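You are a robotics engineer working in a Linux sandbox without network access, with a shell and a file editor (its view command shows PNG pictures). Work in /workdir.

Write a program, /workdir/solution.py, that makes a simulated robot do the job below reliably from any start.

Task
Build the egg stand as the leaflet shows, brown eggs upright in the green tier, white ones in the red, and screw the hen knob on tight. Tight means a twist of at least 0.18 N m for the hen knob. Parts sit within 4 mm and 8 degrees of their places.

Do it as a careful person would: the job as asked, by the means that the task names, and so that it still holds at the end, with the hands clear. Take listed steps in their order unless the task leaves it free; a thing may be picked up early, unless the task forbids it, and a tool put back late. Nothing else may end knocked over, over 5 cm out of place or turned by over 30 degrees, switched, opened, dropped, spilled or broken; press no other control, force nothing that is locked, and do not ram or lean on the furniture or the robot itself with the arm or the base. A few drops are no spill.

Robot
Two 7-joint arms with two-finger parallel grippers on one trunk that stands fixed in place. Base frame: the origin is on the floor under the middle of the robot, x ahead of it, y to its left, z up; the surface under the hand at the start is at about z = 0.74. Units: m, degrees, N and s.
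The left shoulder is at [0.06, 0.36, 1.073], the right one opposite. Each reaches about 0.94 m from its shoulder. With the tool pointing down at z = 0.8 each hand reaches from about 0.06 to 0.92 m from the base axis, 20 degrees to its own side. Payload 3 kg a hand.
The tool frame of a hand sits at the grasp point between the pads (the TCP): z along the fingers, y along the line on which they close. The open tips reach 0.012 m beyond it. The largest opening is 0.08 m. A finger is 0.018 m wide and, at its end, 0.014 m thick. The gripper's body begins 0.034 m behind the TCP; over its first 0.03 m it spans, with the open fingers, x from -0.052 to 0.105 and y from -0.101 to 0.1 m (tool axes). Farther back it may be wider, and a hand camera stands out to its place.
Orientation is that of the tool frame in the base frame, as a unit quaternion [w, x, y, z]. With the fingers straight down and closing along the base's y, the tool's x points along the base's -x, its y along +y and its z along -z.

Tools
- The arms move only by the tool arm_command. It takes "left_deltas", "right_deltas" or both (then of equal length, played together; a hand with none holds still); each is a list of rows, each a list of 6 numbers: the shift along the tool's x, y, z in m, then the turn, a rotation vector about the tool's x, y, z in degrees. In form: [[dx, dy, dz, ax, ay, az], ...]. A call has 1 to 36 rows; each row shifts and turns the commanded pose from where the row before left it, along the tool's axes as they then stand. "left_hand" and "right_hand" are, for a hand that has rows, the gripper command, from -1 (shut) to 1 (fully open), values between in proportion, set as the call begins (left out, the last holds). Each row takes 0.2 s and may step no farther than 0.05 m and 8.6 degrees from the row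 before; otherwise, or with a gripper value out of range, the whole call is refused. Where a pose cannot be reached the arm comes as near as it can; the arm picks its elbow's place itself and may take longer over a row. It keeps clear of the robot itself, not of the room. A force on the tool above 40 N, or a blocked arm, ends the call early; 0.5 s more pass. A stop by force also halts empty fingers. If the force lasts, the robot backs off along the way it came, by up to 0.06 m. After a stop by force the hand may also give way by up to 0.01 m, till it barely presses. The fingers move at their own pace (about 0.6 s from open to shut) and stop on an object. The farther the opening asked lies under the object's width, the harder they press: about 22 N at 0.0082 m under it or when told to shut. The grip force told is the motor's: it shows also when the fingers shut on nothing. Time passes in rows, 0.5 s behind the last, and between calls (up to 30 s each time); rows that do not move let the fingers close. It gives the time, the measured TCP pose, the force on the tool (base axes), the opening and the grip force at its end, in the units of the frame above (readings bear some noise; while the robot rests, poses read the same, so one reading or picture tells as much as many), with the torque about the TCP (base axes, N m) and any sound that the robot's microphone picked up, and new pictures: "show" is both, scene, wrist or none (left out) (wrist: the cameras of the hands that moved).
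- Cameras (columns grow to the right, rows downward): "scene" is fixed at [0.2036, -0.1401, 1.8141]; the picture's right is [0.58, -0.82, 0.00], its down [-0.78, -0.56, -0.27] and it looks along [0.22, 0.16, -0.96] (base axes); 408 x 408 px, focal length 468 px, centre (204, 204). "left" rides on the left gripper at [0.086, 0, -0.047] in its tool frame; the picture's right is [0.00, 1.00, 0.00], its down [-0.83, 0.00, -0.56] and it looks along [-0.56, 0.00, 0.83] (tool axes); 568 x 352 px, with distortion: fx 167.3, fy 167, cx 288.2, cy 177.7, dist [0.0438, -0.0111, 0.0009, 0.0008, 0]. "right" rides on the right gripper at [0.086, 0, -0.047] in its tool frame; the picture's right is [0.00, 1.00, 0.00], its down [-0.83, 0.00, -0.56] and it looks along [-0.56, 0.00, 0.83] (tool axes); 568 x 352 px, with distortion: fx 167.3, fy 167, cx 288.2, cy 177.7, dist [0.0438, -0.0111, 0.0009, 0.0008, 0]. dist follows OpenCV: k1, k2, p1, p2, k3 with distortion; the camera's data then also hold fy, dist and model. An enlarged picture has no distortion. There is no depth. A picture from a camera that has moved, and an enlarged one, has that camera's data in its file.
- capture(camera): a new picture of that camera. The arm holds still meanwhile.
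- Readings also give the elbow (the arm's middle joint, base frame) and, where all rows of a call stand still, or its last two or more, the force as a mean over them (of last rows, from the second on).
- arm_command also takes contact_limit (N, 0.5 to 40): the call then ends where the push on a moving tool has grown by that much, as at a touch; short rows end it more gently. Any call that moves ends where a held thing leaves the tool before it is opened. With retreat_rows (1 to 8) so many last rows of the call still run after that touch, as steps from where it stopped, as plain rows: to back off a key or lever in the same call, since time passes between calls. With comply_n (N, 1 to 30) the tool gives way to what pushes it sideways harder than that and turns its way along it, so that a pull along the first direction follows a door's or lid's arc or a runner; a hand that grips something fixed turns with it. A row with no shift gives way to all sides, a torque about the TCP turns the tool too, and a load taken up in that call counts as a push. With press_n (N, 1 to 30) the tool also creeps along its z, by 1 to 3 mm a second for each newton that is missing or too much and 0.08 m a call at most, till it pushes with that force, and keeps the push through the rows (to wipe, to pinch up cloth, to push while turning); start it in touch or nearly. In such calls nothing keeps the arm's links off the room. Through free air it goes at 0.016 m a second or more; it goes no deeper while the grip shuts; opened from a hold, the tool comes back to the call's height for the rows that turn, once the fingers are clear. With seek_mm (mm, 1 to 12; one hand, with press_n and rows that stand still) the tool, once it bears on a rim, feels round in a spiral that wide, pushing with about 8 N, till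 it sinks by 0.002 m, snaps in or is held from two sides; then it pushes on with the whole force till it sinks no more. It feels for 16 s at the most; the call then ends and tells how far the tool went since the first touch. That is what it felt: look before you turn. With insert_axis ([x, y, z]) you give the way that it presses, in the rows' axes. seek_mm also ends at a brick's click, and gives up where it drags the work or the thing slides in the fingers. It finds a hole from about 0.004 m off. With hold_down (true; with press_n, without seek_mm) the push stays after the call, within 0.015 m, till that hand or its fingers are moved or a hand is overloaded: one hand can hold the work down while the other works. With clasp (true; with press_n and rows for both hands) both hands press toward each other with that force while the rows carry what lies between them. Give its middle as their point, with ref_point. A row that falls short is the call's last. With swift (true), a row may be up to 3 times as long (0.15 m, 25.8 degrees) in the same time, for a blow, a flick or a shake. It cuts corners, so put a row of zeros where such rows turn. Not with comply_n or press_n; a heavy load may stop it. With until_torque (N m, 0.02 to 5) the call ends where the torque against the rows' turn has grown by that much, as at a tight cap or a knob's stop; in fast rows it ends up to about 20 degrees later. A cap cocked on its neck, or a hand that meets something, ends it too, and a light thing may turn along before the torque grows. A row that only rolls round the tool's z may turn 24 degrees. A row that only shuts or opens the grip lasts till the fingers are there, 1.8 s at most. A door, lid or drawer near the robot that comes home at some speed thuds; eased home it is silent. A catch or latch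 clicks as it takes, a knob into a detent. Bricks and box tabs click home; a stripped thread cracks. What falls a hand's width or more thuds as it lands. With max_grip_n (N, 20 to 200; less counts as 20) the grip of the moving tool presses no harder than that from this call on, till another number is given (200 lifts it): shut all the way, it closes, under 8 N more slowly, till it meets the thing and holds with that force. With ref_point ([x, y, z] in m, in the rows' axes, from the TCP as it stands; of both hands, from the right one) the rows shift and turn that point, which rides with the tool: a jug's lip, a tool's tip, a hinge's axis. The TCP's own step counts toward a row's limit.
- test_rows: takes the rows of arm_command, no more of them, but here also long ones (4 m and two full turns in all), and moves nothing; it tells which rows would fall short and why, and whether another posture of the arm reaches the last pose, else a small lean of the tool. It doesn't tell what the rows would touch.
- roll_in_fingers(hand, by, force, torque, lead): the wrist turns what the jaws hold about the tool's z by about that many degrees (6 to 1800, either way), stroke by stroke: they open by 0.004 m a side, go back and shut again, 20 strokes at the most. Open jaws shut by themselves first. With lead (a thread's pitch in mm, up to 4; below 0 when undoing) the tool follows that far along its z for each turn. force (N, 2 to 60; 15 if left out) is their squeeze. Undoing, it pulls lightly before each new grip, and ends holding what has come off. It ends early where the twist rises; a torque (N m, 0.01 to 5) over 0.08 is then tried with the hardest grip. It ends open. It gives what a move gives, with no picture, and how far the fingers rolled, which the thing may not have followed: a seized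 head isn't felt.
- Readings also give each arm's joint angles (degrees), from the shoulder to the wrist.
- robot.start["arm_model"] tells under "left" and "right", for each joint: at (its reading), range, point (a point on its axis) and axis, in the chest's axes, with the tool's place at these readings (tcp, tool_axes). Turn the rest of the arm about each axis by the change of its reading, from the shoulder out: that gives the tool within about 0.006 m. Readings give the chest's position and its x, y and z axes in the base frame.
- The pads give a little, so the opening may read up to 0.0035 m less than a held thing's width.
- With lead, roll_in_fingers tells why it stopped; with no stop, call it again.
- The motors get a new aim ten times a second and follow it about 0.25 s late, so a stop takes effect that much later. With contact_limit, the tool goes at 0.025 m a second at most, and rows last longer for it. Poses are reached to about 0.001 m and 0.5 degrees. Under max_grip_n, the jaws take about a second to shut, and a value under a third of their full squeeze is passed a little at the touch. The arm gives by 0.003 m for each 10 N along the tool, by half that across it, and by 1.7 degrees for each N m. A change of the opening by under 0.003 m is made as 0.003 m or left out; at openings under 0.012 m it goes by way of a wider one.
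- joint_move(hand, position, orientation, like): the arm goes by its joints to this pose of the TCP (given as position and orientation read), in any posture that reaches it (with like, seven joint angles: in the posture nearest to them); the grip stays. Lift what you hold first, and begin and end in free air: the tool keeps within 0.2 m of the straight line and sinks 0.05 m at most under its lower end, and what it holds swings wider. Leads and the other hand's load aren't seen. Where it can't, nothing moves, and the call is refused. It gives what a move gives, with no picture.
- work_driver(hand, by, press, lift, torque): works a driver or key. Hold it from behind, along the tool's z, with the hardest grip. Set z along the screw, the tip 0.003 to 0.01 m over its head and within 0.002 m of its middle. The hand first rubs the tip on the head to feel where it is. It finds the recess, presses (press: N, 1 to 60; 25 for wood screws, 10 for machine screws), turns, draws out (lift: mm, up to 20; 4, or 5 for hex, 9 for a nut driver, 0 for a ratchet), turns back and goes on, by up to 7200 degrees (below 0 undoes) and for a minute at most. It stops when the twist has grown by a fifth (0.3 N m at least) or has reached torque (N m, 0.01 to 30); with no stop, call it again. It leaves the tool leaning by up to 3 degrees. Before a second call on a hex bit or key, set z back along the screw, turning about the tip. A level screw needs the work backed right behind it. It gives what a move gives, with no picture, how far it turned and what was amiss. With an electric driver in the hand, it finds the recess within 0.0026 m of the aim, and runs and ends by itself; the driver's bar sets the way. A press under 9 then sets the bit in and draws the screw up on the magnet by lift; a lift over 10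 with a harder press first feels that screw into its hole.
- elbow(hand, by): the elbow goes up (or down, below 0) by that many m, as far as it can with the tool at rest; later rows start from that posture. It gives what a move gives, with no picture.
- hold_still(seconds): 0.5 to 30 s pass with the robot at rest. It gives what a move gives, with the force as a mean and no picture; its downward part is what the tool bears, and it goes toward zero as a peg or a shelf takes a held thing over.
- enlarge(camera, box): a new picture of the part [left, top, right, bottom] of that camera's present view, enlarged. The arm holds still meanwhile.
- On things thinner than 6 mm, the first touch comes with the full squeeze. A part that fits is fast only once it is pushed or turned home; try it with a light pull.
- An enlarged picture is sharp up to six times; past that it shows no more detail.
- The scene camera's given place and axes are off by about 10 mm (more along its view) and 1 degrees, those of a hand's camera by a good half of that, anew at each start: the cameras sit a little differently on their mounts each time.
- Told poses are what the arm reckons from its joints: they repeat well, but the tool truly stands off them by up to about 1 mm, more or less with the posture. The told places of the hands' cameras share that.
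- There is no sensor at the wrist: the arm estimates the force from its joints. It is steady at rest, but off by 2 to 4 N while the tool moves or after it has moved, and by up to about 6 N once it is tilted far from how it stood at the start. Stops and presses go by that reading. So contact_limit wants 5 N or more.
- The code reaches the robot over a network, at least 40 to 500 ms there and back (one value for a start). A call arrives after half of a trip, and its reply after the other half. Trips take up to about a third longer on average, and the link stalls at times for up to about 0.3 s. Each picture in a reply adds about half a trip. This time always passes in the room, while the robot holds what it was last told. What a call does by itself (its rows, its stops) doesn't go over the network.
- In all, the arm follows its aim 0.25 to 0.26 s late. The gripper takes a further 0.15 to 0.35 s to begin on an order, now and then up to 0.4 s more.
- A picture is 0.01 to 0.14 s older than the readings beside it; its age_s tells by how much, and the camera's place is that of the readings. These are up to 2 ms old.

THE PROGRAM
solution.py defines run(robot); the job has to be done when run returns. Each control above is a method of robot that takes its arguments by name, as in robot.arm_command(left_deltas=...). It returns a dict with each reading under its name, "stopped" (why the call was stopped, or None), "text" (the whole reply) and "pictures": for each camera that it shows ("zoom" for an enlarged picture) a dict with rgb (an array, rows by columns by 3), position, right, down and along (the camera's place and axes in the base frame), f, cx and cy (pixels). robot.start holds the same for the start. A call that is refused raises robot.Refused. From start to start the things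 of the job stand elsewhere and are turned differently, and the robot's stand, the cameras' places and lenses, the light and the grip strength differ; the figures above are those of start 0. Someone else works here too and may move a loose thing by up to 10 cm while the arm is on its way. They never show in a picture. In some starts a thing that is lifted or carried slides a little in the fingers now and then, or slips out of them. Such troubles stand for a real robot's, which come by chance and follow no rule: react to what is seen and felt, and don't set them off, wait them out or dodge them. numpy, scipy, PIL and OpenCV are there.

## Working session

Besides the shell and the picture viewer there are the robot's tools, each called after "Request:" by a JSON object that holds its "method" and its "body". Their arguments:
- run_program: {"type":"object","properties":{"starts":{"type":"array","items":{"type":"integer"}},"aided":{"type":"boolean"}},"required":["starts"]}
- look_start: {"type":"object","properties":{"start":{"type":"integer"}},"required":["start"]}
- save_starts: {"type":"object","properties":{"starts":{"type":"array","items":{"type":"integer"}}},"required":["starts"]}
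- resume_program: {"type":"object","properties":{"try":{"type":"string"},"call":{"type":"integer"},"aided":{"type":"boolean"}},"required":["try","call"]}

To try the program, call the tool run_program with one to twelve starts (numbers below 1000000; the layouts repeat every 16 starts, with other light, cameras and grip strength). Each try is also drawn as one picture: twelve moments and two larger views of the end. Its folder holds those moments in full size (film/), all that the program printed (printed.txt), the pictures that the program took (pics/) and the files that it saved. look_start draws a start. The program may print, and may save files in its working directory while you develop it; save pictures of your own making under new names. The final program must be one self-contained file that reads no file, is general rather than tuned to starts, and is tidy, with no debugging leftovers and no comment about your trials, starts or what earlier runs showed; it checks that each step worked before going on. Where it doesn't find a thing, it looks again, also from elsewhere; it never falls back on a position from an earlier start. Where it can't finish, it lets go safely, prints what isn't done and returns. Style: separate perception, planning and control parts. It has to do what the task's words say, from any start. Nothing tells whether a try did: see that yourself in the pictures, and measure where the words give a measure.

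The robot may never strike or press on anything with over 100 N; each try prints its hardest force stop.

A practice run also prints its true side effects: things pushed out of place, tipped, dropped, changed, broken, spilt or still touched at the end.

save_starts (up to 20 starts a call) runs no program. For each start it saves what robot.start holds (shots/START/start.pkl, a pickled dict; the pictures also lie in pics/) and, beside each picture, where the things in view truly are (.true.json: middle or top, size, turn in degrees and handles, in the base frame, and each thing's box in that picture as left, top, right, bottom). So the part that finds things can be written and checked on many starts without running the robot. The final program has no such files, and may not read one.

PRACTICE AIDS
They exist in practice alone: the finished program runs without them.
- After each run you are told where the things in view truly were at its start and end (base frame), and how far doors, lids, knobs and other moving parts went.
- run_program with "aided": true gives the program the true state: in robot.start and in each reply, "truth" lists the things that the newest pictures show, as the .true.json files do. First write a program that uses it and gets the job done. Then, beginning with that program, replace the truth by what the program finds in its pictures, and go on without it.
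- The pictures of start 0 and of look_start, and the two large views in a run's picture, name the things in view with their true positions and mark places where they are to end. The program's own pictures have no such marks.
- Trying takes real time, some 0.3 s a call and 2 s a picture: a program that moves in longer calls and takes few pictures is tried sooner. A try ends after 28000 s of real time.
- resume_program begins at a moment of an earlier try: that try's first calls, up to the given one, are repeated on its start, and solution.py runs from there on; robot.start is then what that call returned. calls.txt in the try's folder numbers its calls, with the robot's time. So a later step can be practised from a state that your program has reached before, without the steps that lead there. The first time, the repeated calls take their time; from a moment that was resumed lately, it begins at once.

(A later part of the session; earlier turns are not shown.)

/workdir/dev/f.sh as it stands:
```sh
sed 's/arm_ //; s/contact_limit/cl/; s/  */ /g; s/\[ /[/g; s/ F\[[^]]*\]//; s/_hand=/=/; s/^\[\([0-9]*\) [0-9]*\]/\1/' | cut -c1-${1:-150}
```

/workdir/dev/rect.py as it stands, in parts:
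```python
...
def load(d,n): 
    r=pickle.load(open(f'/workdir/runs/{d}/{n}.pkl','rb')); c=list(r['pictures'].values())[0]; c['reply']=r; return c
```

```bash
cd /workdir && cat src/30_planning.py
```

```text
# ======================================================================================
# Planning
# ======================================================================================

def cloud(spacing, *boxes):
    """Points over the faces of boxes, each given by its x, y and z ranges in millimetres."""
    points = []
    for box in np.array(boxes, float):
        grid = np.array(list(product(*(np.linspace(a, b, 2 + int((b - a) / spacing)) for a, b in box))))
        points.append(grid[(grid[..., None] == box).any((1, 2))])
    return np.concatenate(points) * MM


FINGER = cloud(4, ((-9, 9), (0, 14.5), (-7, 12)), ((-11.5, 11.5), (1, 21), (-20, -7)),
               ((-11.5, 11.5), (3, 27), (-34, -20)))
HAND_BODY = np.concatenate([
    cloud(7, ((-16, 16), (-102, 102), (-46, -34)), ((-25, 25), (-102, 102), (-70, -46)),
          ((-53, 0), (-23, 23), (-90, -46)), ((25, 80), (-12, 12), (-100, -62))),
    apply(make_pose((0.0887, 0, -0.064), about("y", -34)), cloud(7, ((-11, 11), (-18, 18), (-15, 15)))),
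    cloud(12, ((-32, 32), (-102, 102), (-105, -70)), ((-46, 46), (-93, 93), (-170, -105))),
    cloud(20, ((-50, 50), (-50, 50), (-260, -170)))])
ARM_JOINT = Shape(ball((125, 125, 125), (0, 0, 0)), spacing=20 * MM).points
PARKING = {"left": make_pose((0.28, 0.53, 1.2), tool_down(-90)), "right": make_pose((0.28, -0.53, 1.2), tool_down(90))}
OPEN_TABLE = {"left": np.array([0.48, 0.28, 1.0]), "right": np.array([0.48, -0.1, 1.0])}
STEEPEST_LEAN, CARRY_HEIGHT, STROKE, SHOVE = 63, 0.96, 180, 0.03
AWKWARD = 5.0  # A plan that costs more gives way to setting the part down elsewhere first.
VIEW_ANGLES = ((45, 0, 0), (32, 0, 0.2), (32, 15, 0.2), (18, 20, 0.6), (55, -12, 0.4))  # slope, lean, price


def hand_points(*openings):
    """Points over the hand, in the tool frame, with the fingers at each of the openings."""
    fingers = np.concatenate([FINGER + (0, opening / 2, 0) for opening in openings])
    return np.concatenate([fingers, fingers * (1, -1, 1), HAND_BODY])


def arm_points(chain, joints):
    """Points over the wrist and the forearm, for each posture."""
    _, points, _ = chain.forward(joints)
    elbow, wrist = points[:, 3, None], points[:, 4, None]
    return np.concatenate([wrist + share * (elbow - wrist) + ARM_JOINT for share in (0, 0.2, 0.4)], 1)


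def spread(poses, points):
    """The points as they lie with each of the poses."""
    return points @ poses[:, :3, :3].transpose(0, 2, 1) + poses[:, None, :3, 3]


def spun(pose, yaws):
    """The pose turned about the vertical through its origin."""
    return np.array([make_pose(pose[:3, 3], about("z", yaw) @ pose[:3, :3]) for yaw in yaws])


def rolled(points, degrees):
    """The room that points in the tool frame take up while the wrist rolls."""
    return spread(spun(np.eye(4), range(0, degrees + 1, 30)), points[::2]).reshape(-1, 3)


def lean_of(tools):
    return np.degrees(np.arccos(np.clip(-tools[..., 2, 2], -1, 1)))


def upright_frame(thing):
    """A part's pose; for a round one, the one of its like poses in which y is level."""
    if thing.shape not in ROUND:
        return thing.pose
    x, y, _ = thing.pose[:3, 2]
    return make_pose(thing.pose[:3, 3], about("z", np.degrees(np.arctan2(y, x))) @ about("y", tilt(thing.pose)))


def lying_rests(thing):
    """Ways to lay down a part that is not upright: as it would rest, then rolled ever more as it lies now."""
    if thing.shape is not HEN:
        return [about("y", np.clip(tilt(thing.pose), 87, 105) if thing.shape is EGG else 90)]
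    roll = np.degrees(np.arctan2(thing.pose[2, 1], -thing.pose[2, 0]))
    return [about("y", 90) @ about("z", angle) for angle in np.linspace(90 * np.sign(roll), roll, 3)]


def lifted(poses, level):
    poses = np.array(poses)
    poses[..., 2, 3] = np.maximum(poses[..., 2, 3], level)
    return poses


class Relief:
    """Heights of things on a millimetre grid. Hands and parts come down on it from straight above."""

    def __init__(self, points, ground=None):
        self.corner = points[:, :2].min(0) - 0.06
        self.tops = np.zeros(np.ceil((np.ptp(points[:, :2], axis=0) + 0.12) / MM).astype(int), np.float32)
        np.maximum.at(self.tops, self.cells(points), points[:, 2])
        self.floor, self.widened = np.zeros_like(self.tops), {}
        if ground:
            self.floor[:] = ground(self.corner + np.dstack(np.indices(self.tops.shape)) * MM)

    def cells(self, points):
        cells = np.round((points[..., :2] - self.corner) / MM).astype(np.int32)
        return tuple(np.clip(cells[..., axis], 0, self.tops.shape[axis] - 1) for axis in (0, 1))

    def heights(self, margin):
        """The heights with everything grown by a margin in millimetres."""
        if margin not in self.widened:
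            heights = np.maximum(self.tops + 0.7 * margin * MM, self.floor + MM)
            for form, share in ((cv2.MORPH_CROSS, 0.586), (cv2.MORPH_RECT, 0.414)):
                heights = cv2.dilate(heights, cv2.getStructuringElement(form, (3, 3)), iterations=round(share * margin))
            self.widened[margin] = heights
        return self.widened[margin]

    def gap(self, points, margin):
        """How far a set of points may sink before it comes within the margin of something."""
        return (points[..., 2] - self.heights(margin)[self.cells(points)]).min(-1)

    def crowding(self, points):
        """For each set of points, a cost that grows as it nears something: infinite where it may touch."""
        cost, cells = np.full(len(points), np.inf), self.cells(points)
        for margin, price in ((3, 1.6), (5, 0.7), (8, 0.25), (14, 0)):
            cost[(points[..., 2] > self.heights(margin)[cells]).all(1)] = price
        return cost


@dataclass(eq=False)
class Grip:
    """A way to hold a part: tool poses in the part's frame that differ by a turn about its axis."""
    poses: np.ndarray
    lean: float
    width: float
    opening: float
    cost: float


def grips(height, width, turns, leans, backs, cost=0.0, roll=0, ahead=0):
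    """Grips on a point of the part, with the fingers short of it by one of `backs`, at best the first."""
    point = np.array([ahead, 0, height]) * MM
    return [Grip(np.array([make_pose(point, about("z", spin) @ about("x", roll) @ tool_down(0, lean))
                           @ make_pose(-UP * back * MM) for spin in turns]),
                 lean + roll, width * MM, (width + room) * MM,
                 cost + min(abs(lean), 60) / 50 + abs(back - backs[0]) / 5 + (16 - room) / 10)
            for lean, back, room in product(leans, backs, (16, 9))]


def both_ways(*angles):
    return sorted({sign * angle for angle in angles for sign in (1, -1)})


def end_grips(length, cost=2, ahead=0):
    return [grip for roll in both_ways(90)
            for grip in grips(length / 2, length, ALL_ROUND, [0], (3, 7), cost, roll, ahead)]


def collar_grips(length, heights):
    return end_grips(length) + [grip for rank, height in enumerate(heights)
                                for grip in grips(height, 29, ALL_ROUND, ANY_LEAN, (5.5, 8.5), 0.2 * rank)]


def pinches(thing):
    """Grips from above across a part's middle, in any direction. The part may turn as the fingers close."""
    found = []
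    for yaw, lean in product(ALL_ROUND, both_ways(0, 12, 24)):
        tool = make_pose(thing.middle, tool_down(yaw, lean))
        x, y, _ = apply(invert(tool), thing.points).T
        low, high = y[np.abs(x) < 9 * MM].min(), y[np.abs(x) < 9 * MM].max()
        poses = [invert(upright_frame(thing)) @ tool @ make_pose((0, (low + high) / 2, -back * MM)) for back in (2, 5)]
        if high - low < 0.065:
            found.append(Grip(np.array(poses), lean, 0.6 * (high - low), high - low + 0.011, 3 + abs(lean) / 50))
    return found


ALL_ROUND, QUARTERS = range(0, 360, 15), range(0, 360, 90)
FLANKS = [way + skew for way in (0, 180) for skew in both_ways(0, 6, 12)]
CHEST_AND_TAIL = [way + 90 for way in FLANKS]
ANY_LEAN = both_ways(0, 8, 16, 24, 34, 40, 45, 57, 72, 90)
HEN_GRIP = grips(29, 26, (0, 180), [0], [2])[0]
GRIPS = {EGG: grips(24.5, 42, ALL_ROUND, ANY_LEAN + both_ways(110, 125), (3, 6)) + end_grips(56),
         SHORT_COLLAR: collar_grips(18, [9]), LONG_COLLAR: collar_grips(40, [28, 20, 12]),
         GREEN_TIER: grips(15.5, 28, QUARTERS, both_ways(0, 10), (6, 8)),
         RED_TIER: grips(15.5, 28, QUARTERS, both_ways(0, 10), (5, 8)),
         HEN: [*grips(29, 26, FLANKS, ANY_LEAN + both_ways(110), (2, 6)),
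               *grips(26.5, 40, CHEST_AND_TAIL, [57, 61], (5, 7.5)),
               *grips(28, 40, CHEST_AND_TAIL, both_ways(72, 90, 110), (4, 7)),
               *grips(8, 26, ALL_ROUND, both_ways(90, 110), (3, 6), 0.3),
               *end_grips(58, 4, 9), *end_grips(51, 4.5, -14)]}
TURNING_OPENING = 0.06
RAISING_LEAN = {EGG: -45, SHORT_COLLAR: -45, LONG_COLLAR: -45, HEN: 57}


@dataclass(eq=False)
class Plan:
    """One hand takes a part with a grip (the tool's pose in the part's frame) and leaves it at a goal pose."""
    hand: str
    thing: Thing
    grip: np.ndarray
    width: float
    opening: float
    goal: np.ndarray
    cost: float
    seat: Seat = None
    kind: str = ""
    stroke: int = 0  # Degrees that the wrist can roll on at the goal.


@dataclass(eq=False)
class Leg:
    """Poses through free air, the arm's posture at the last of them, and the goal that lies under it."""
    path: list
    joints: np.ndarray
    goal: np.ndarray


class Planner:
    """Chooses viewpoints, grips, places and routes. It moves nothing."""

    def __init__(self, scene, chains, gone=(), added=()):
        self.scene, self.chains, self.gone, self.added = scene, chains, gone, added
        self.in_the_clear, self.tried = set(), []

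    def relief(self, without=None):
        things = [thing for thing in (*self.scene.things(without)[1:], *self.added) if thing not in self.gone]
        board = apply(self.scene.board.pose, [*BOARD.corners, (0, WALL, 0)]) * (1, 1, 0)
        points = np.concatenate([board, self.scene.clutter, *(thing.points for thing in things)])
        return Relief(points, self.scene.ground)

    def strain(self, hand, tools, relief):
        """What it costs the arm to be at the poses and above them: infinite where it cannot."""
        chain = self.chains[hand]
        joints, cost = chain.solve(np.concatenate([tools, lifted(tools, CARRY_HEIGHT)]))
        joints, cost = joints[:len(tools)], cost[:len(tools)] + 0.5 * cost[len(tools):]
        forearm, other = arm_points(chain, joints), HANDS[1 - HANDS.index(hand)]
        tip_and_wrist = spread(tools, np.outer((0, -0.25), UP))
        from_hand = np.linalg.norm((tip_and_wrist - PARKING[other][:3, 3])[..., :2], axis=2).min(1)
        from_shoulder = np.linalg.norm(forearm - self.chains[other].shoulder, axis=2).min(1)
        cost[(relief.gap(forearm, 14) < 0) | (from_hand < 0.22) | (from_shoulder < 0.185)] = np.inf
        cost += 25 * np.clip(0.225 - from_shoulder, 0, None)
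        return joints, cost + 0.1 * np.abs(joints[:, 6] - chain.limits[6].mean())

    # ---- looking

    def viewpoints(self, point, hand):
        """A hand, by choice the given one, and two poses from which its camera sees a point from different sides."""
        scene, relief, best = self.scene, self.relief(), (np.inf, None, None)
        blockers = [thing for thing in scene.things()[1:] if np.linalg.norm(thing.middle - point) > 0.02]
        probes = point + np.array([(0, 0, 0), (15, 0, -5), (-15, 0, -5), (0, 15, -5), (0, -15, -5)]) * MM
        for choice, camera in zip(HANDS, scene.cameras):
            tools, prices = [], []
            for yaw, (slope, lean, price), level in product(range(0, 360, 30), VIEW_ANGLES, (0.96, 1.02)):
                rotation = tool_down(yaw, lean)
                offset = rotation @ camera.mount[:3, 3]
                height = level + offset[2] - point[2]
                eye = point + about("z", yaw) @ (-np.tan(np.radians(slope)), 0, 1) * height
                tools.append(make_pose(eye - offset, rotation))
                prices.append(price + 5 * height + (0 if choice == hand else 0.6))
            tools, prices = np.array(tools), np.array(prices)
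            free = (relief.gap(spread(tools, hand_points(0.08)[::3]), 25) > 0.015) & (tools[:, 0, 3] > 0.25)
            tools, prices = tools[free], prices[free] + self.strain(choice, tools[free], relief)[1]
            order = [i for i in np.argsort(prices)[:45] if np.isfinite(prices[i])]
            sights = [Sight(tools[i] @ camera.mount) for i in order]
            prices = prices[order] + [4 * sight.hidden(probes, blockers).mean() for sight in sights]
            rays = [(sight.eye - point) / np.linalg.norm(sight.eye - point) for sight in sights]
            for a, b in combinations(range(len(order)), 2):
                parallax = np.degrees(np.arccos(np.clip(rays[a] @ rays[b], -1, 1)))
                cost = prices[a] + prices[b] + max(0, 50 - parallax) / 8
                if cost < best[0]:
                    best = cost, choice, [tools[order[a]], tools[order[b]]]
        return best[1:]

    # ---- going somewhere

    def route(self, hand, start, goal, opening, load=None):
        """The leg from above the start to above the goal, as low as is safe; or None."""
        chain, relief, points = self.chains[hand], self.relief(), hand_points(opening)[::3]
        if load:
            points = np.concatenate([points, load.points[::3]])
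        for level in np.arange(0.80, 1.14, 0.02):
            ends = lifted([start, goal], level)
            if relief.gap(spread(ends, points), 20).min() < 0.01:
                continue
            (first, last), cost = chain.solve(ends, spare=False)
            count = 2 + int(max(distance(*ends) / 0.025, np.degrees(np.abs(last - first)).max() / 6))
            postures = np.linspace(first, last, count)
            path = chain.forward(postures)[0]
            gap = min(relief.gap(spread(path, points), 20).min(), relief.gap(arm_points(chain, postures), 20).min())
            if np.isfinite(cost).all() and gap > (0.01 if load else 0.03):
                return Leg([ends[0], *path[1:-1], ends[1]], last, goal)
        return None

    def way(self, hand, start, goal, opening, load=None):
        """The legs that lead to a goal: one, or else two by way of the open table. There may be none."""
        direct = self.route(hand, start, goal, opening, load)
        if direct:
            return [direct]
        for share, end in product((0.5, 1), (start, goal)):
            stop = shifted(end, share * (OPEN_TABLE[hand] - end[:3, 3]))
            legs = [self.route(hand, *ends, opening, load) for ends in ((start, stop), (stop, goal))]
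            if all(legs):
                return legs
        return []

    # ---- moving parts

    def ease(self, tools, points, relief):
        """What the hand's lean and its nearness to other things cost at each pose."""
        lean = lean_of(tools)
        cost = np.where(lean < STEEPEST_LEAN, (lean / 45) ** 2, np.inf)
        level = np.isfinite(cost)
        cost[level] += relief.crowding(spread(tools[level], points))
        return cost

    def repeats(self, tools):
        """How often the fingers have been at about each of the poses before. A second try should differ."""
        return sum((np.linalg.norm(tools[:, :3, 3] - tool[:3, 3], axis=1) < 0.012)
                   & (np.abs(tools[:, :3, 1] @ tool[:3, 1]) > 0.9) & (tools[:, :3, 2] @ tool[:3, 2] > 0.9)
                   for tool in self.tried)

    def effort(self, hand, tools, cost, relief, stroke=0):
        """The costs of the likelier poses with the arm's strain added, also after a stroke; infinite for the rest."""
        chosen = [i for i in np.argsort(cost)[:80] if np.isfinite(cost[i])]
        total, chain = np.full(len(tools), np.inf), self.chains[hand]
        if chosen:
            joints, strain = self.strain(hand, tools[chosen], relief)
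            joints[:, 6] += np.radians(stroke) * chain.roll_sense
            total[chosen] = cost[chosen] + strain + (chain.strain(joints) if stroke else 0)
        return total

    def transfer(self, thing, goals, prices, relief, choices, stroke=0):
        """The cheapest plan that brings a part into one of the goal poses, all of the same tilt; or None."""
        frames = [upright_frame(part) for part in (thing, upside_down(thing))[:1 + (thing.shape in COLLARS)]]
        at_start, at_goal, best = Relief(thing.points), Relief(thing.moved(goals[0]).points), None
        for grip, frame in product(sorted(choices, key=lambda grip: grip.cost), frames):
            bound = (best.cost - 0.3 if best else np.inf) - grip.cost
            if prices.min() > bound:
                break
            picks, landings = frame @ grip.poses, goals[0] @ grip.poses
            steep = np.maximum(lean_of(picks), lean_of(landings)) < STEEPEST_LEAN
            if not steep.any():
                continue
            picks, poses, open_hand = picks[steep], grip.poses[steep], hand_points(grip.opening)
            points = hand_points(grip.opening, grip.width)
            cost = self.ease(picks, points, relief) + 0.7 * self.repeats(picks)
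            for tools, part in ((picks, at_start), (landings[steep], at_goal)):
                free = np.flatnonzero(np.isfinite(cost))
                cost[free[part.gap(spread(tools[free], open_hand), 2) < 0]] = np.inf
            if stroke:
                points = rolled(points, stroke)
            for hand in HANDS if cost.min() + prices.min() < bound else ():
                taking = self.effort(hand, picks, cost, relief)
                if taking.min() + prices.min() < bound:
                    pose = poses[np.argmin(taking)]
                    places = goals @ pose
                    leaving = self.effort(hand, places, prices + self.ease(places, points, relief), relief, stroke)
                    total, own = grip.cost + taking.min() + leaving.min(), invert(thing.pose) @ frame
                    if total < (best.cost if best else np.inf):
                        goal = goals[np.argmin(leaving)] @ invert(own)
                        best = Plan(hand, thing, own @ pose, grip.width, grip.opening, goal, total)
        return best

    def to_seat(self, thing, seat, relief=None):
        """The plan that takes a part straight to its seat. A part for the post is let go once the post guides it."""
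        pose, height = self.scene.seated(seat).pose, seat.pose[2, 3]
        rises = [0] if seat.shape is EGG or height > 0.12 else np.arange(max(0.094, height + MM), 0.122, 0.006) - height
        goals = np.concatenate([spun(shifted(pose, UP * rise), QUARTERS if seat.shape in TIERS else ALL_ROUND)
                                for rise in rises])
        choices = [HEN_GRIP] if seat.shape is HEN else [grip for grip in GRIPS[seat.shape] if abs(grip.lean) <= 45]
        plan = self.transfer(thing, goals, 40 * (goals[:, 2, 3] - goals[0, 2, 3]), relief or self.relief(thing),
                             choices, STROKE if seat.shape is HEN else 0)
        return plan and replace(plan, seat=seat, kind="to_seat")

    def room(self, relief, points):
        """How far the points are from the nearest thing that stands higher than the board."""
        bare = relief.heights(3) < self.scene.board.pose[2, 3] + 4 * MM
        return cv2.distanceTransform(bare.astype(np.uint8), cv2.DIST_L2, 5)[relief.cells(points)] * MM

    def free_spots(self, thing, seat, relief, later):
        """Open places on the board, with their prices, from which an upright part could go to its seat."""
        scene = self.scene
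        spots = apply(scene.board.pose, Floorplan((-0.124, -0.352), (0.125, 0.353)).at(0)[::4, ::4].reshape(-1, 3))
        room = self.room(relief, spots) - thing.shape.radius
        prices = 15 * np.clip(0.06 - room, 0, None) + 12 * np.clip(0.2 - scene.from_post(spots), 0, None)
        prices += np.linalg.norm(spots - thing.middle, axis=1)
        prices[(room < 0.008) | (scene.from_post(spots) < 0.11 + thing.shape.radius)] = np.inf
        found = []
        while np.isfinite(prices.min()) and len(found) < 16:
            spot, price = spots[np.argmin(prices)], prices.min()
            prices[np.linalg.norm(spots - spot, axis=1) < 0.045] = np.inf
            onward = self.to_seat(thing.moved(make_pose(spot)), seat, later)
            if onward and onward.cost < AWKWARD - 1:
                found.append((spot, price + 0.5 * onward.cost))
        return found

    def raising(self, shape, lying, upright, relief):
        """For each of the lying poses, what it would cost to bring a part from there into an upright one."""
        grip = max((grip for grip in GRIPS[shape] if grip.lean == RAISING_LEAN[shape]),
                   key=lambda grip: (grip.width, -grip.cost))
        pose = grip.poses[np.argmin(np.abs((lying[0] @ grip.poses)[:, 2, 1]) + lean_of(lying[0] @ grip.poses) / 200)]
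        picks, places, points = lying @ pose, upright @ pose, hand_points(grip.opening)
        taking, leaving = self.ease(picks, points, relief), self.ease(places, points, relief)
        return np.min([self.effort(hand, picks, taking, relief) + self.effort(hand, places, leaving, relief).min()
                       for hand in HANDS], 0)

    def aside(self, thing, seat, choices=None):
        """The plan that sets a part down where it is easy to take: upright, or failing that as it lies."""
        def rests(rotation):
            body = thing.shape.corners @ rotation.T
            offset = make_pose(-body.mean(0) * (1, 1, 0) - UP * body[:, 2].min(), rotation)
            return np.concatenate([spun(make_pose(spot), yaws) @ offset for spot, _ in spots])

        relief, later, yaws = self.relief(thing), self.foreseen(seat).relief(thing), range(0, 360, 30)
        spots, choices = self.free_spots(thing, seat, relief, later), choices or GRIPS[thing.shape]
        if not spots:
            return None
        prices, upright = np.repeat([price for _, price in spots], len(yaws)), rests(np.eye(3))
        onward = np.zeros(len(upright))
        if thing.shape is HEN:
            tools = np.concatenate([upright @ pose for pose in HEN_GRIP.poses])
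            onward = self.ease(tools, hand_points(HEN_GRIP.opening), later).reshape(2, -1).min(0)
        plan = None
        for drop in (0, 4, 8) if thing.shape is SHORT_COLLAR else (0,):
            goals = lifted(upright, upright[0, 2, 3] + drop * MM)
            plan = plan or self.transfer(thing, goals, prices + onward + drop / 2, relief, choices)
        if not plan and thing.shape in RAISING_LEAN and tilt(thing.pose) > 30:
            ways = [rests(rotation) for rotation in lying_rests(thing)]
            upright = upright if thing.shape is HEN else spun(shifted(self.scene.seated(seat).pose, UP * 0.1), yaws)
            prices += 0.5 * self.raising(thing.shape, ways[0], upright, later)
            for lying in ways:
                plan = plan or self.transfer(thing, lying, prices, relief, choices)
        return plan and replace(plan, seat=seat, kind="aside")

    def pinch(self, thing, seat):
        """The plan that sets aside a part at which no proper grip has room."""
        plan = self.aside(thing, seat, pinches(thing))
        return plan and replace(plan, kind="pinch")

    def shove(self, thing, seat):
        """The plan to push a part, with shut fingers, to where it has more room."""
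        relief, own, points, best = self.relief(thing), Relief(thing.points), hand_points(0), None
        ways = np.array([about("z", yaw)[:, 0] for yaw in ALL_ROUND])
        gains = self.room(relief, thing.middle + ways * SHOVE) - self.room(relief, thing.middle)
        for yaw, way, gain in zip(ALL_ROUND, ways, gains):
            track = thing.points + way * np.linspace(0.1, 1, 10)[:, None, None] * SHOVE
            if gain < 8 * MM or relief.gap(track, 0).min() < -3 * MM or np.ptp(self.scene.ground(track[-1])) > MM:
                continue
            behind = ((thing.middle - thing.points) @ way).max() + 0.019
            tools = spun(make_pose(thing.middle - way * behind, tool_down()), yaw + np.array(QUARTERS))
            for tool in tools:
                swept = apply(tool, points) + way * np.linspace(0, SHOVE + 0.01, 8)[:, None, None]
                tool[2, 3] -= min(relief.gap(swept, 3).min(), own.gap(swept[0], 2)) - MM
            bite = thing.points[:, 2].max() - (tools[:, 2, 3] - 12 * MM)
            for hand in HANDS:
                cost = self.effort(hand, tools, np.where(bite > 7 * MM, 3 - 60 * gain - 60 * bite, np.inf), relief)
                if cost.min() < (best.cost if best else np.inf):
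                    best = Plan(hand, thing, invert(thing.pose) @ tools[np.argmin(cost)], 0, 0,
                                shifted(thing.pose, way * (SHOVE + 0.01)), cost.min(), seat, "shove")
        return best

    def tightening(self, seat):
        """The plan for a hand to turn the hen on the stud: by whole strokes, or first by half of one to make room."""
        hen = seat.thing
        pose = lifted(make_pose(self.scene.seated(seat).pose[:3, 3], about("z", heading(hen.pose))), hen.pose[2, 3])
        relief, tools = self.relief(hen), pose @ HEN_GRIP.poses
        for stroke in (STROKE, STROKE // 2):
            ease = self.ease(tools, rolled(hand_points(TURNING_OPENING), stroke), relief)
            costs = np.array([self.effort(hand, tools, ease, relief, stroke) for hand in HANDS])
            hand, side = np.unravel_index(np.argmin(costs), costs.shape)
            if np.isfinite(costs.min()):
                return Plan(HANDS[hand], hen, HEN_GRIP.poses[side], HEN_GRIP.width, TURNING_OPENING, pose,
                            costs.min(), seat, "tightening", stroke)
        return None

    def next_move(self, thing, seat):
        """The plan that takes a part to its seat, or to a better place on the way there."""
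        direct = self.to_seat(thing, seat)
        detour = None if direct and direct.cost < AWKWARD else self.aside(thing, seat)
        return detour if detour and (not direct or detour.cost < direct.cost + 2) else direct

    # ---- deciding what comes next

    def allotment(self):
        """For each empty seat in turn, a loose part. Those nearest to the post go first, and before them a tipped
        collar, which needs a leaning hand and so the room of a bare stand."""
        scene, allotted = self.scene, {}
        for seat in scene.seats:
            spare = [thing for thing in scene.like(seat) if thing not in allotted.values()]
            if spare and not seat.thing:
                allotted[seat] = min(spare, key=lambda thing: np.linalg.norm(thing.middle - scene.seated(seat).middle)
                                     + 10 * scene.from_post(thing.middle)
                                     - 10 * (thing.shape is SHORT_COLLAR and tilt(thing.pose) > 15))
        return allotted

    def foreseen(self, seat):
        """A planner for the table as it will be when a seat's turn comes."""
        earlier = [other for other in self.scene.seats[:self.scene.seats.index(seat)] if not other.thing]
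        allotted = self.allotment()
        return Planner(self.scene, self.chains, [allotted.get(other) for other in earlier],
                       [self.scene.seated(other) for other in earlier])

    def hemmed_in(self, thing, seat):
        """Whether a part lies so near the post that the growing stand would touch it or bar the way to it."""
        later = self.foreseen(seat)
        wide = [part.points for part in later.added if part.shape in (EGG, *TIERS)]
        if not wide or not 0.08 < self.scene.from_post(thing.middle) < 0.22:
            return False
        tall = thing.points[:, 2].max() > self.scene.board.pose[2, 3] + 0.04
        if Relief(np.concatenate(wide)).gap(thing.points, 22 if tall else 6) < 0:
            return True
        plan = later.next_move(thing, seat)
        return not plan or plan.cost > AWKWARD * (1 if plan.kind == "to_seat" else 1.5)

    def rescue(self, thing, seat):
        """A plan that frees a part which no hand can take: a neighbour is set aside, or the part is pushed."""
        near = sorted(((np.linalg.norm(other.middle - thing.middle), other, place)
                       for place, other in self.allotment().items() if other is not thing), key=lambda entry: entry[0])
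        for way in (Planner.aside, Planner.shove, Planner.pinch):
            plan = way(self, thing, seat)
            for apart, other, place in near[:3]:
                if not plan and apart < 0.14 and way(Planner(self.scene, self.chains, [other]), thing, seat):
                    plan = self.aside(other, place)
            if plan:
                return plan
        return None

    def decide(self, seat):
        """The next plan on the way to filling a seat, or None."""
        allotted = self.allotment()
        for place, thing in allotted.items():
            if thing not in self.in_the_clear and self.hemmed_in(thing, place):
                plan = self.rescue(thing, place)
                if plan:
                    return plan
            else:
                self.in_the_clear.add(thing)
        for thing in sorted(self.scene.like(seat), key=lambda thing: thing is not allotted[seat]):
            plan = self.next_move(thing, seat)
            if plan:
                return plan
        return self.rescue(allotted[seat], seat)

    def anew(self, plan, thing):
        """A plan of the same kind, made for the part as it is seen now."""
        return getattr(self, plan.kind)(thing, plan.seat)
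```

```bash
cd /workdir && python - <<'E'
import pickle,zlib,numpy as np
f=open('runs/031_start128/rec.pkl','rb'); R=[]
while True:
    try: R.append(pickle.loads(zlib.decompress(pickle.load(f))))
    except EOFError: break
print(len(R))
for i in (334,335,336,340,341,342,343):
    n,kw,r=R[i]
    print('-----',i,n,{k:(v if 'deltas' not in k else (len(v),v[:3],v[-2:])) for k,v in kw.items()})
    print(r['stopped']); print(r['text'][:900] if i in(341,342) else (r['left_position'],r['left_wrist_force']))
E
```

```text
706
----- 334 arm_command {'left_deltas': (17, [[0.0, -0.0, 0.0029, 0.0, 0.0, -0.0], [0.0, -0.0, 0.003, 0.0, 0.0, -0.0], [0.0, -0.0, 0.0029, 0.0, 0.0, -0.0]], [[0.0, -0.0, 0.003, 0.0, 0.0, -0.0], [0.0, -0.0, 0.0029, 0.0, 0.0, -0.0]]), 'contact_limit': 8}
None
([0.5295, 0.2602, 0.7831], [0.1, -0.3, 0.2])
----- 335 arm_command {'left_deltas': (1, [[0.0, 0.0, 0.0, 0.0, 0.0, 0.0]], [[0.0, 0.0, 0.0, 0.0, 0.0, 0.0]]), 'max_grip_n': 20, 'left_hand': -1.0}
None
([0.5297, 0.2604, 0.7838], [-0.5, 0.6, 1.6])
----- 336 arm_command {'left_deltas': (4, [[0.0, 0.0, -0.0075, 0.0, 0.0, 0.0], [0.0, 0.0, -0.0075, 0.0, 0.0, 0.0], [0.0, 0.0, -0.0075, 0.0, 0.0, 0.0]], [[0.0, 0.0, -0.0075, 0.0, 0.0, 0.0], [0.0, 0.0, -0.0075, 0.0, 0.0, 0.0]])}
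None
([0.5299, 0.2607, 0.8135], [0.2, 0.3, -2.6])
----- 340 arm_command {'left_deltas': (1, [[0.0, 0.0, 0.0, 0.0, 0.0, 0.0]], [[0.0, 0.0, 0.0, 0.0, 0.0, 0.0]]), 'max_grip_n': 20, 'left_hand': -1.0}
None
([0.5606, 0.136, 0.9483], [-1.3, -0.2, -0.5])
----- 341 arm_command {'left_deltas': (15, [[-0.0, 0.0001, -0.0159, 0.0, 0.0, 0.0], [-0.0, 0.0001, -0.0159, 0.0, 0.0, 0.0], [0.0181, 0.0057, -0.0006, 0.06, 0.01, 3.46]], [[-0.0, 0.0, 0.0262, -0.0, 0.0, 0.0], [-0.0, 0.0, 0.0262, -0.0, 0.0, 0.0]])}
None
clock: 720.5
left_position: [0.531, 0.2603, 0.8231]
left_orientation: [0.001, 0.708, 0.706, 0.002]
left_wrist_force: [0.1, 0.3, -0.1]
left_ft_torque: [0.19, -0.12, 0.04]
left_gripper_width: 0.0286
left_grip_force: 16.7
left_joint angles: [11.2, 16.6, 0.6, 140.8, -0.8, 22.5, -77.6]
left_elbow: [0.2262, 0.3259, 1.352]
right_position: [0.2799, -0.53, 1.2003]
right_orientation: [-0.001, -0.707, 0.708, -0.001]
right_wrist_force: [-0.1, -1.1, -1.2]
right_ft_torque: [-0.1, -0.05, 0.12]
right_gripper_width: 0.08
right_grip_force: 0.1
right_joint angles: [-34.0, -51.5, -2.3, 142.9, -1.9, 88.6, -125.3]
right_elbow: [-0.104, -0.2531, 1.3341]
left joints allow a turn about the tool's z of: [170.0, -240.0]
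chest position: [-0.0001, -0.0001, 1.073]
chest axes: [[1.0, 0.0, 0.0002], [0.0, 1.0, 0.0001], [-0.0002, -0.0001, 1.0]]
----- 342 arm_command {'left_deltas': (14, [[-0.0, 0.0, 0.0029, -0.0, 0.0, 0.0], [-0.0, 0.0, 0.003, -0.0, 0.0, 0.0], [-0.0, 0.0, 0.0029, -0.0, 0.0, 0.0]], [[-0.0, 0.0, 0.0029, -0.0, 0.0, 0.0], [-0.0, 0.0, 0.003, -0.0, 0.0, 0.0]]), 'contact_limit': 5}
stopped in row 14 (left hand): the force on the tool passed its limit at 40 N (the readings are from after the stop); the commanded pose is now the measured one
clock: 724.1
left_position: [0.5316, 0.2604, 0.7836]
left_orientation: [0.0, 0.708, 0.706, 0.001]
left_wrist_force: [-0.9, -0.8, -0.3]
left_ft_torque: [0.2, -0.08, 0.13]
left_gripper_width: 0.0286
left_grip_force: 16.7
left_joint angles: [11.2, 22.9, 0.6, 139.6, -1.3, 17.4, -77.2]
left_elbow: [0.255, 0.321, 1.3322]
right_position: [0.2802, -0.5299, 1.2003]
right_orientation: [-0.001, -0.707, 0.708, 0.0]
right_wrist_force: [-0.3, -1.4, -0.6]
right_ft_torque: [-0.02, -0.11, 0.16]
right_gripper_width: 0.08
right_grip_force: 0.0
right_joint angles: [-34.0, -51.5, -2.3, 142.9, -1.9, 88.6, -125.3]
right_elbow: [-0.104, -0.2531, 1.3341]
left joints allow a turn about the tool's z of: [170.0, -240.0]
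chest position: [0.0002, -0.0, 1.073]
chest axes: [[1.0, 0.0, -0.0001], [0.0, 1.0, 0.0], [0.0001, 0.0, 1.0]]
stops so far: 1, the hardest at 40 N
stopped in row 14 (left hand): the force on the tool
----- 343 arm_command {'left_deltas': (1, [[0.0, 0.0, 0.0, 0.0, 0.0, 0.0]], [[0.0, 0.0, 0.0, 0.0, 0.0, 0.0]]), 'max_grip_n': 20, 'left_hand': 0.014999999999999902}
None
([0.5314, 0.2604, 0.7836], [-1.0, -0.7, -0.2])
```

```bash
cd /workdir && awk -F'[][ ]' '$2>=548 && $2<=600' runs/031_start130/log.txt | bash dev/f.sh 200 | head -60
```

```text
549 anew(0s) to_seat l c0.8 w42/58 L0>0 egg:w [391.5 -152.6 776. ] t0 -> [597.3 152.1 844.4] | egg:w [391 -153 776] t0.0 s0.88 ERR[-0.5 0.4 -1. ] tt0
552 confirm True egg:w [392 -152 776] t0.0 s0.88 ERR[-0.4 0.7 -1. ] tt0
553 l left=0.45 [391.2 -152.7 835.9] w59.6 Tz-0.04 
555 l cl=8 [391.5 -152.7 775.2] w59.6 Tz0.12 
556 l left=-1 [391.4 -152.7 775.2] w40.9 Tz0.13 
559 in hand shift[-0.3 -0.1 0.2] turn0.0 egg:w [598 152 913] t0.1 s0.73 ERR[-0.3 0.9 -1.3] tt0
559 stand True s0.00 ERR[-0.6 1. -0.8] tt0 dyaw0.3 | tier t0.1 tw-0.5 | tier t0.5 tw-1.3
561 l cl=5 [597.3 151.2 870.9] w40.9 Tz-0.06 
562 l left=0.45 [596.8 151.7 870.2] w58.1 Tz0.09 
565 l left=1 [596.9 152. 959.9] w80.1 Tz-0.06 
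569 stand True s0.00 ERR[-0.2 0.6 -0.8] tt0 dyaw0.3 | tier t0.1 tw-0.4 | tier t0.5 tw-1.2
569 seated? white egg True off[0.1 -0.1 -0.5] egg:w [599 228 872] t1.4 s0.87 ERR[-0.3 -0. -1.1] tt1
569 seated? white egg True off[-0.3 -0.2 -0.8] egg:w [521 153 872] t0.8 s0.79 ERR[-0.4 -0.1 -1.3] tt0
569 seated? white egg True off[-0.2 0.1 -0.1] egg:w [522 230 872] t0.4 s0.89 ERR[0.1 0.6 -0.7] tt0
569 seated? white egg True off[0.2 -0.2 -0.1] egg:w [597 152 872] t0.9 s0.83 ERR[0.4 0.6 -0.7] tt0
569 === ADVANCE upper short collar
569 decide(23s) None
569 !!! TROUBLE no upper short collar is found that a hand can take
569 === RECOVER
574 stand True s0.00 ERR[-0. 0.3 -0.8] tt0 dyaw0.3 | tier t0.1 tw-0.5 | tier t0.3 tw-1.3
574 seated? brown egg True off[0.1 0. -0.6] egg:b [496 191 808] t0.5 s0.80 ERR[0.1 -0.4 -1.2] tt2
574 seated? white egg True off[0. 0. -0.4] egg:w [599 228 872] t1.9 s0.83 ERR[-0.1 -0.2 -1. ] tt1
574 seated? white egg True off[-0.2 0. -0.3] egg:w [522 229 872] t0.7 s0.84 ERR[0.3 0.2 -0.9] tt0
574 === ADVANCE upper short collar
574 REVIEW upper short collar
578 seated? upper short collar None
578 reviewed False
578 search
```

```bash
cd /workdir && awk -F'[][ ]' '$2>=112 && $2<=160' runs/031_start129/log.txt | bash dev/f.sh 200 | head -50
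```

```text
113 r right=1 [666.9 117. 959.9] w79.6 Tz-0.23 
117 stand True s0.00 ERR[-1. 0.3 0.6] tt0 dyaw-0.4
117 seated? lower short collar True off[-0.1 0.3 -0.1] short_collar:b [667 116 777] t0.5 s0.81 ERR[-1.2 0.6 0.6] tt0
117 === ADVANCE green tier
117 decide(0s) to_seat l c1.3 w28/44 L0>0 green_tier:g [669. 443.6 761.4] t0 -> [667. 115.3 855.8]
123 anew(0s) to_seat l c1.3 w28/44 L0>0 green_tier:g [669.4 444.2 761.5] t0 -> [667. 115.3 855.8] | green_tier:g [669 444 762] t0.0 s0.85 ERR[0.4 0.2 0.5] tt0 dyaw0.2
125 confirm True green_tier:g [669 444 762] t0.0 s0.85 ERR[-0.1 -0.1 0.7] tt0 dyaw0.2
126 l left=0.1 [669.5 444.1 831. ] w44.1 Tz0.00 
128 l cl=8 [668.8 444.3 785.5] w44.1 Tz-0.14 STOP touch
130 l cl=8 [669.7 443.1 785.5] w44.1 Tz-0.12 STOP touch
130 !!! TROUBLE the fingers met something on their way down
130 === RECOVER
132 l left=1 [668.8 443.5 959.2] w80.0 Tz-0.17 
136 stand True s0.00 ERR[0.2 0.2 0.6] tt0 dyaw-0.4
136 === ADVANCE green tier
136 decide(0s) to_seat l c1.3 w28/44 L0>0 green_tier:g [668.9 443.9 761.7] t0 -> [668.2 115.2 855.8]
142 === ADVANCE green tier
142 decide(0s) to_seat l c1.3 w28/44 L0>0 green_tier:g [648.7 422.5 761.8] t0 -> [668.2 115.2 855.8]
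146 anew(0s) to_seat l c1.3 w28/44 L0>0 green_tier:g [648.4 421.9 761.1] t0 -> [668.2 115.2 855.8] | green_tier:g [648 422 761] t0.0 s0.83 ERR[0.4 -0.1 0.1] tt0 dyaw-0.1
148 confirm True green_tier:g [648 422 761] t0.0 s0.83 ERR[0.3 0.3 0.3] tt0 dyaw-0.0
149 l left=0.1 [648.3 421.6 830.9] w44.1 Tz-0.20 
151 l cl=8 [648.1 422.4 771.1] w44.1 Tz-0.05 
152 l left=-1 [648. 422.5 771. ] w27.7 Tz-0.10 
153 !!! TROUBLE INJECTED right after the lift
153 === RECOVER
154 l left=-1 [648.2 422.5 800.7] w27.7 Tz-0.10 
155 l cl=5 [647.6 422.3 771.5] w27.7 Tz-0.25 STOP touch
156 l left=-0.0075 [647.6 422.4 771.6] w39.8 Tz-0.26 
159 l left=1 [648.5 422.7 960.3] w80.0 Tz-0.28 
```

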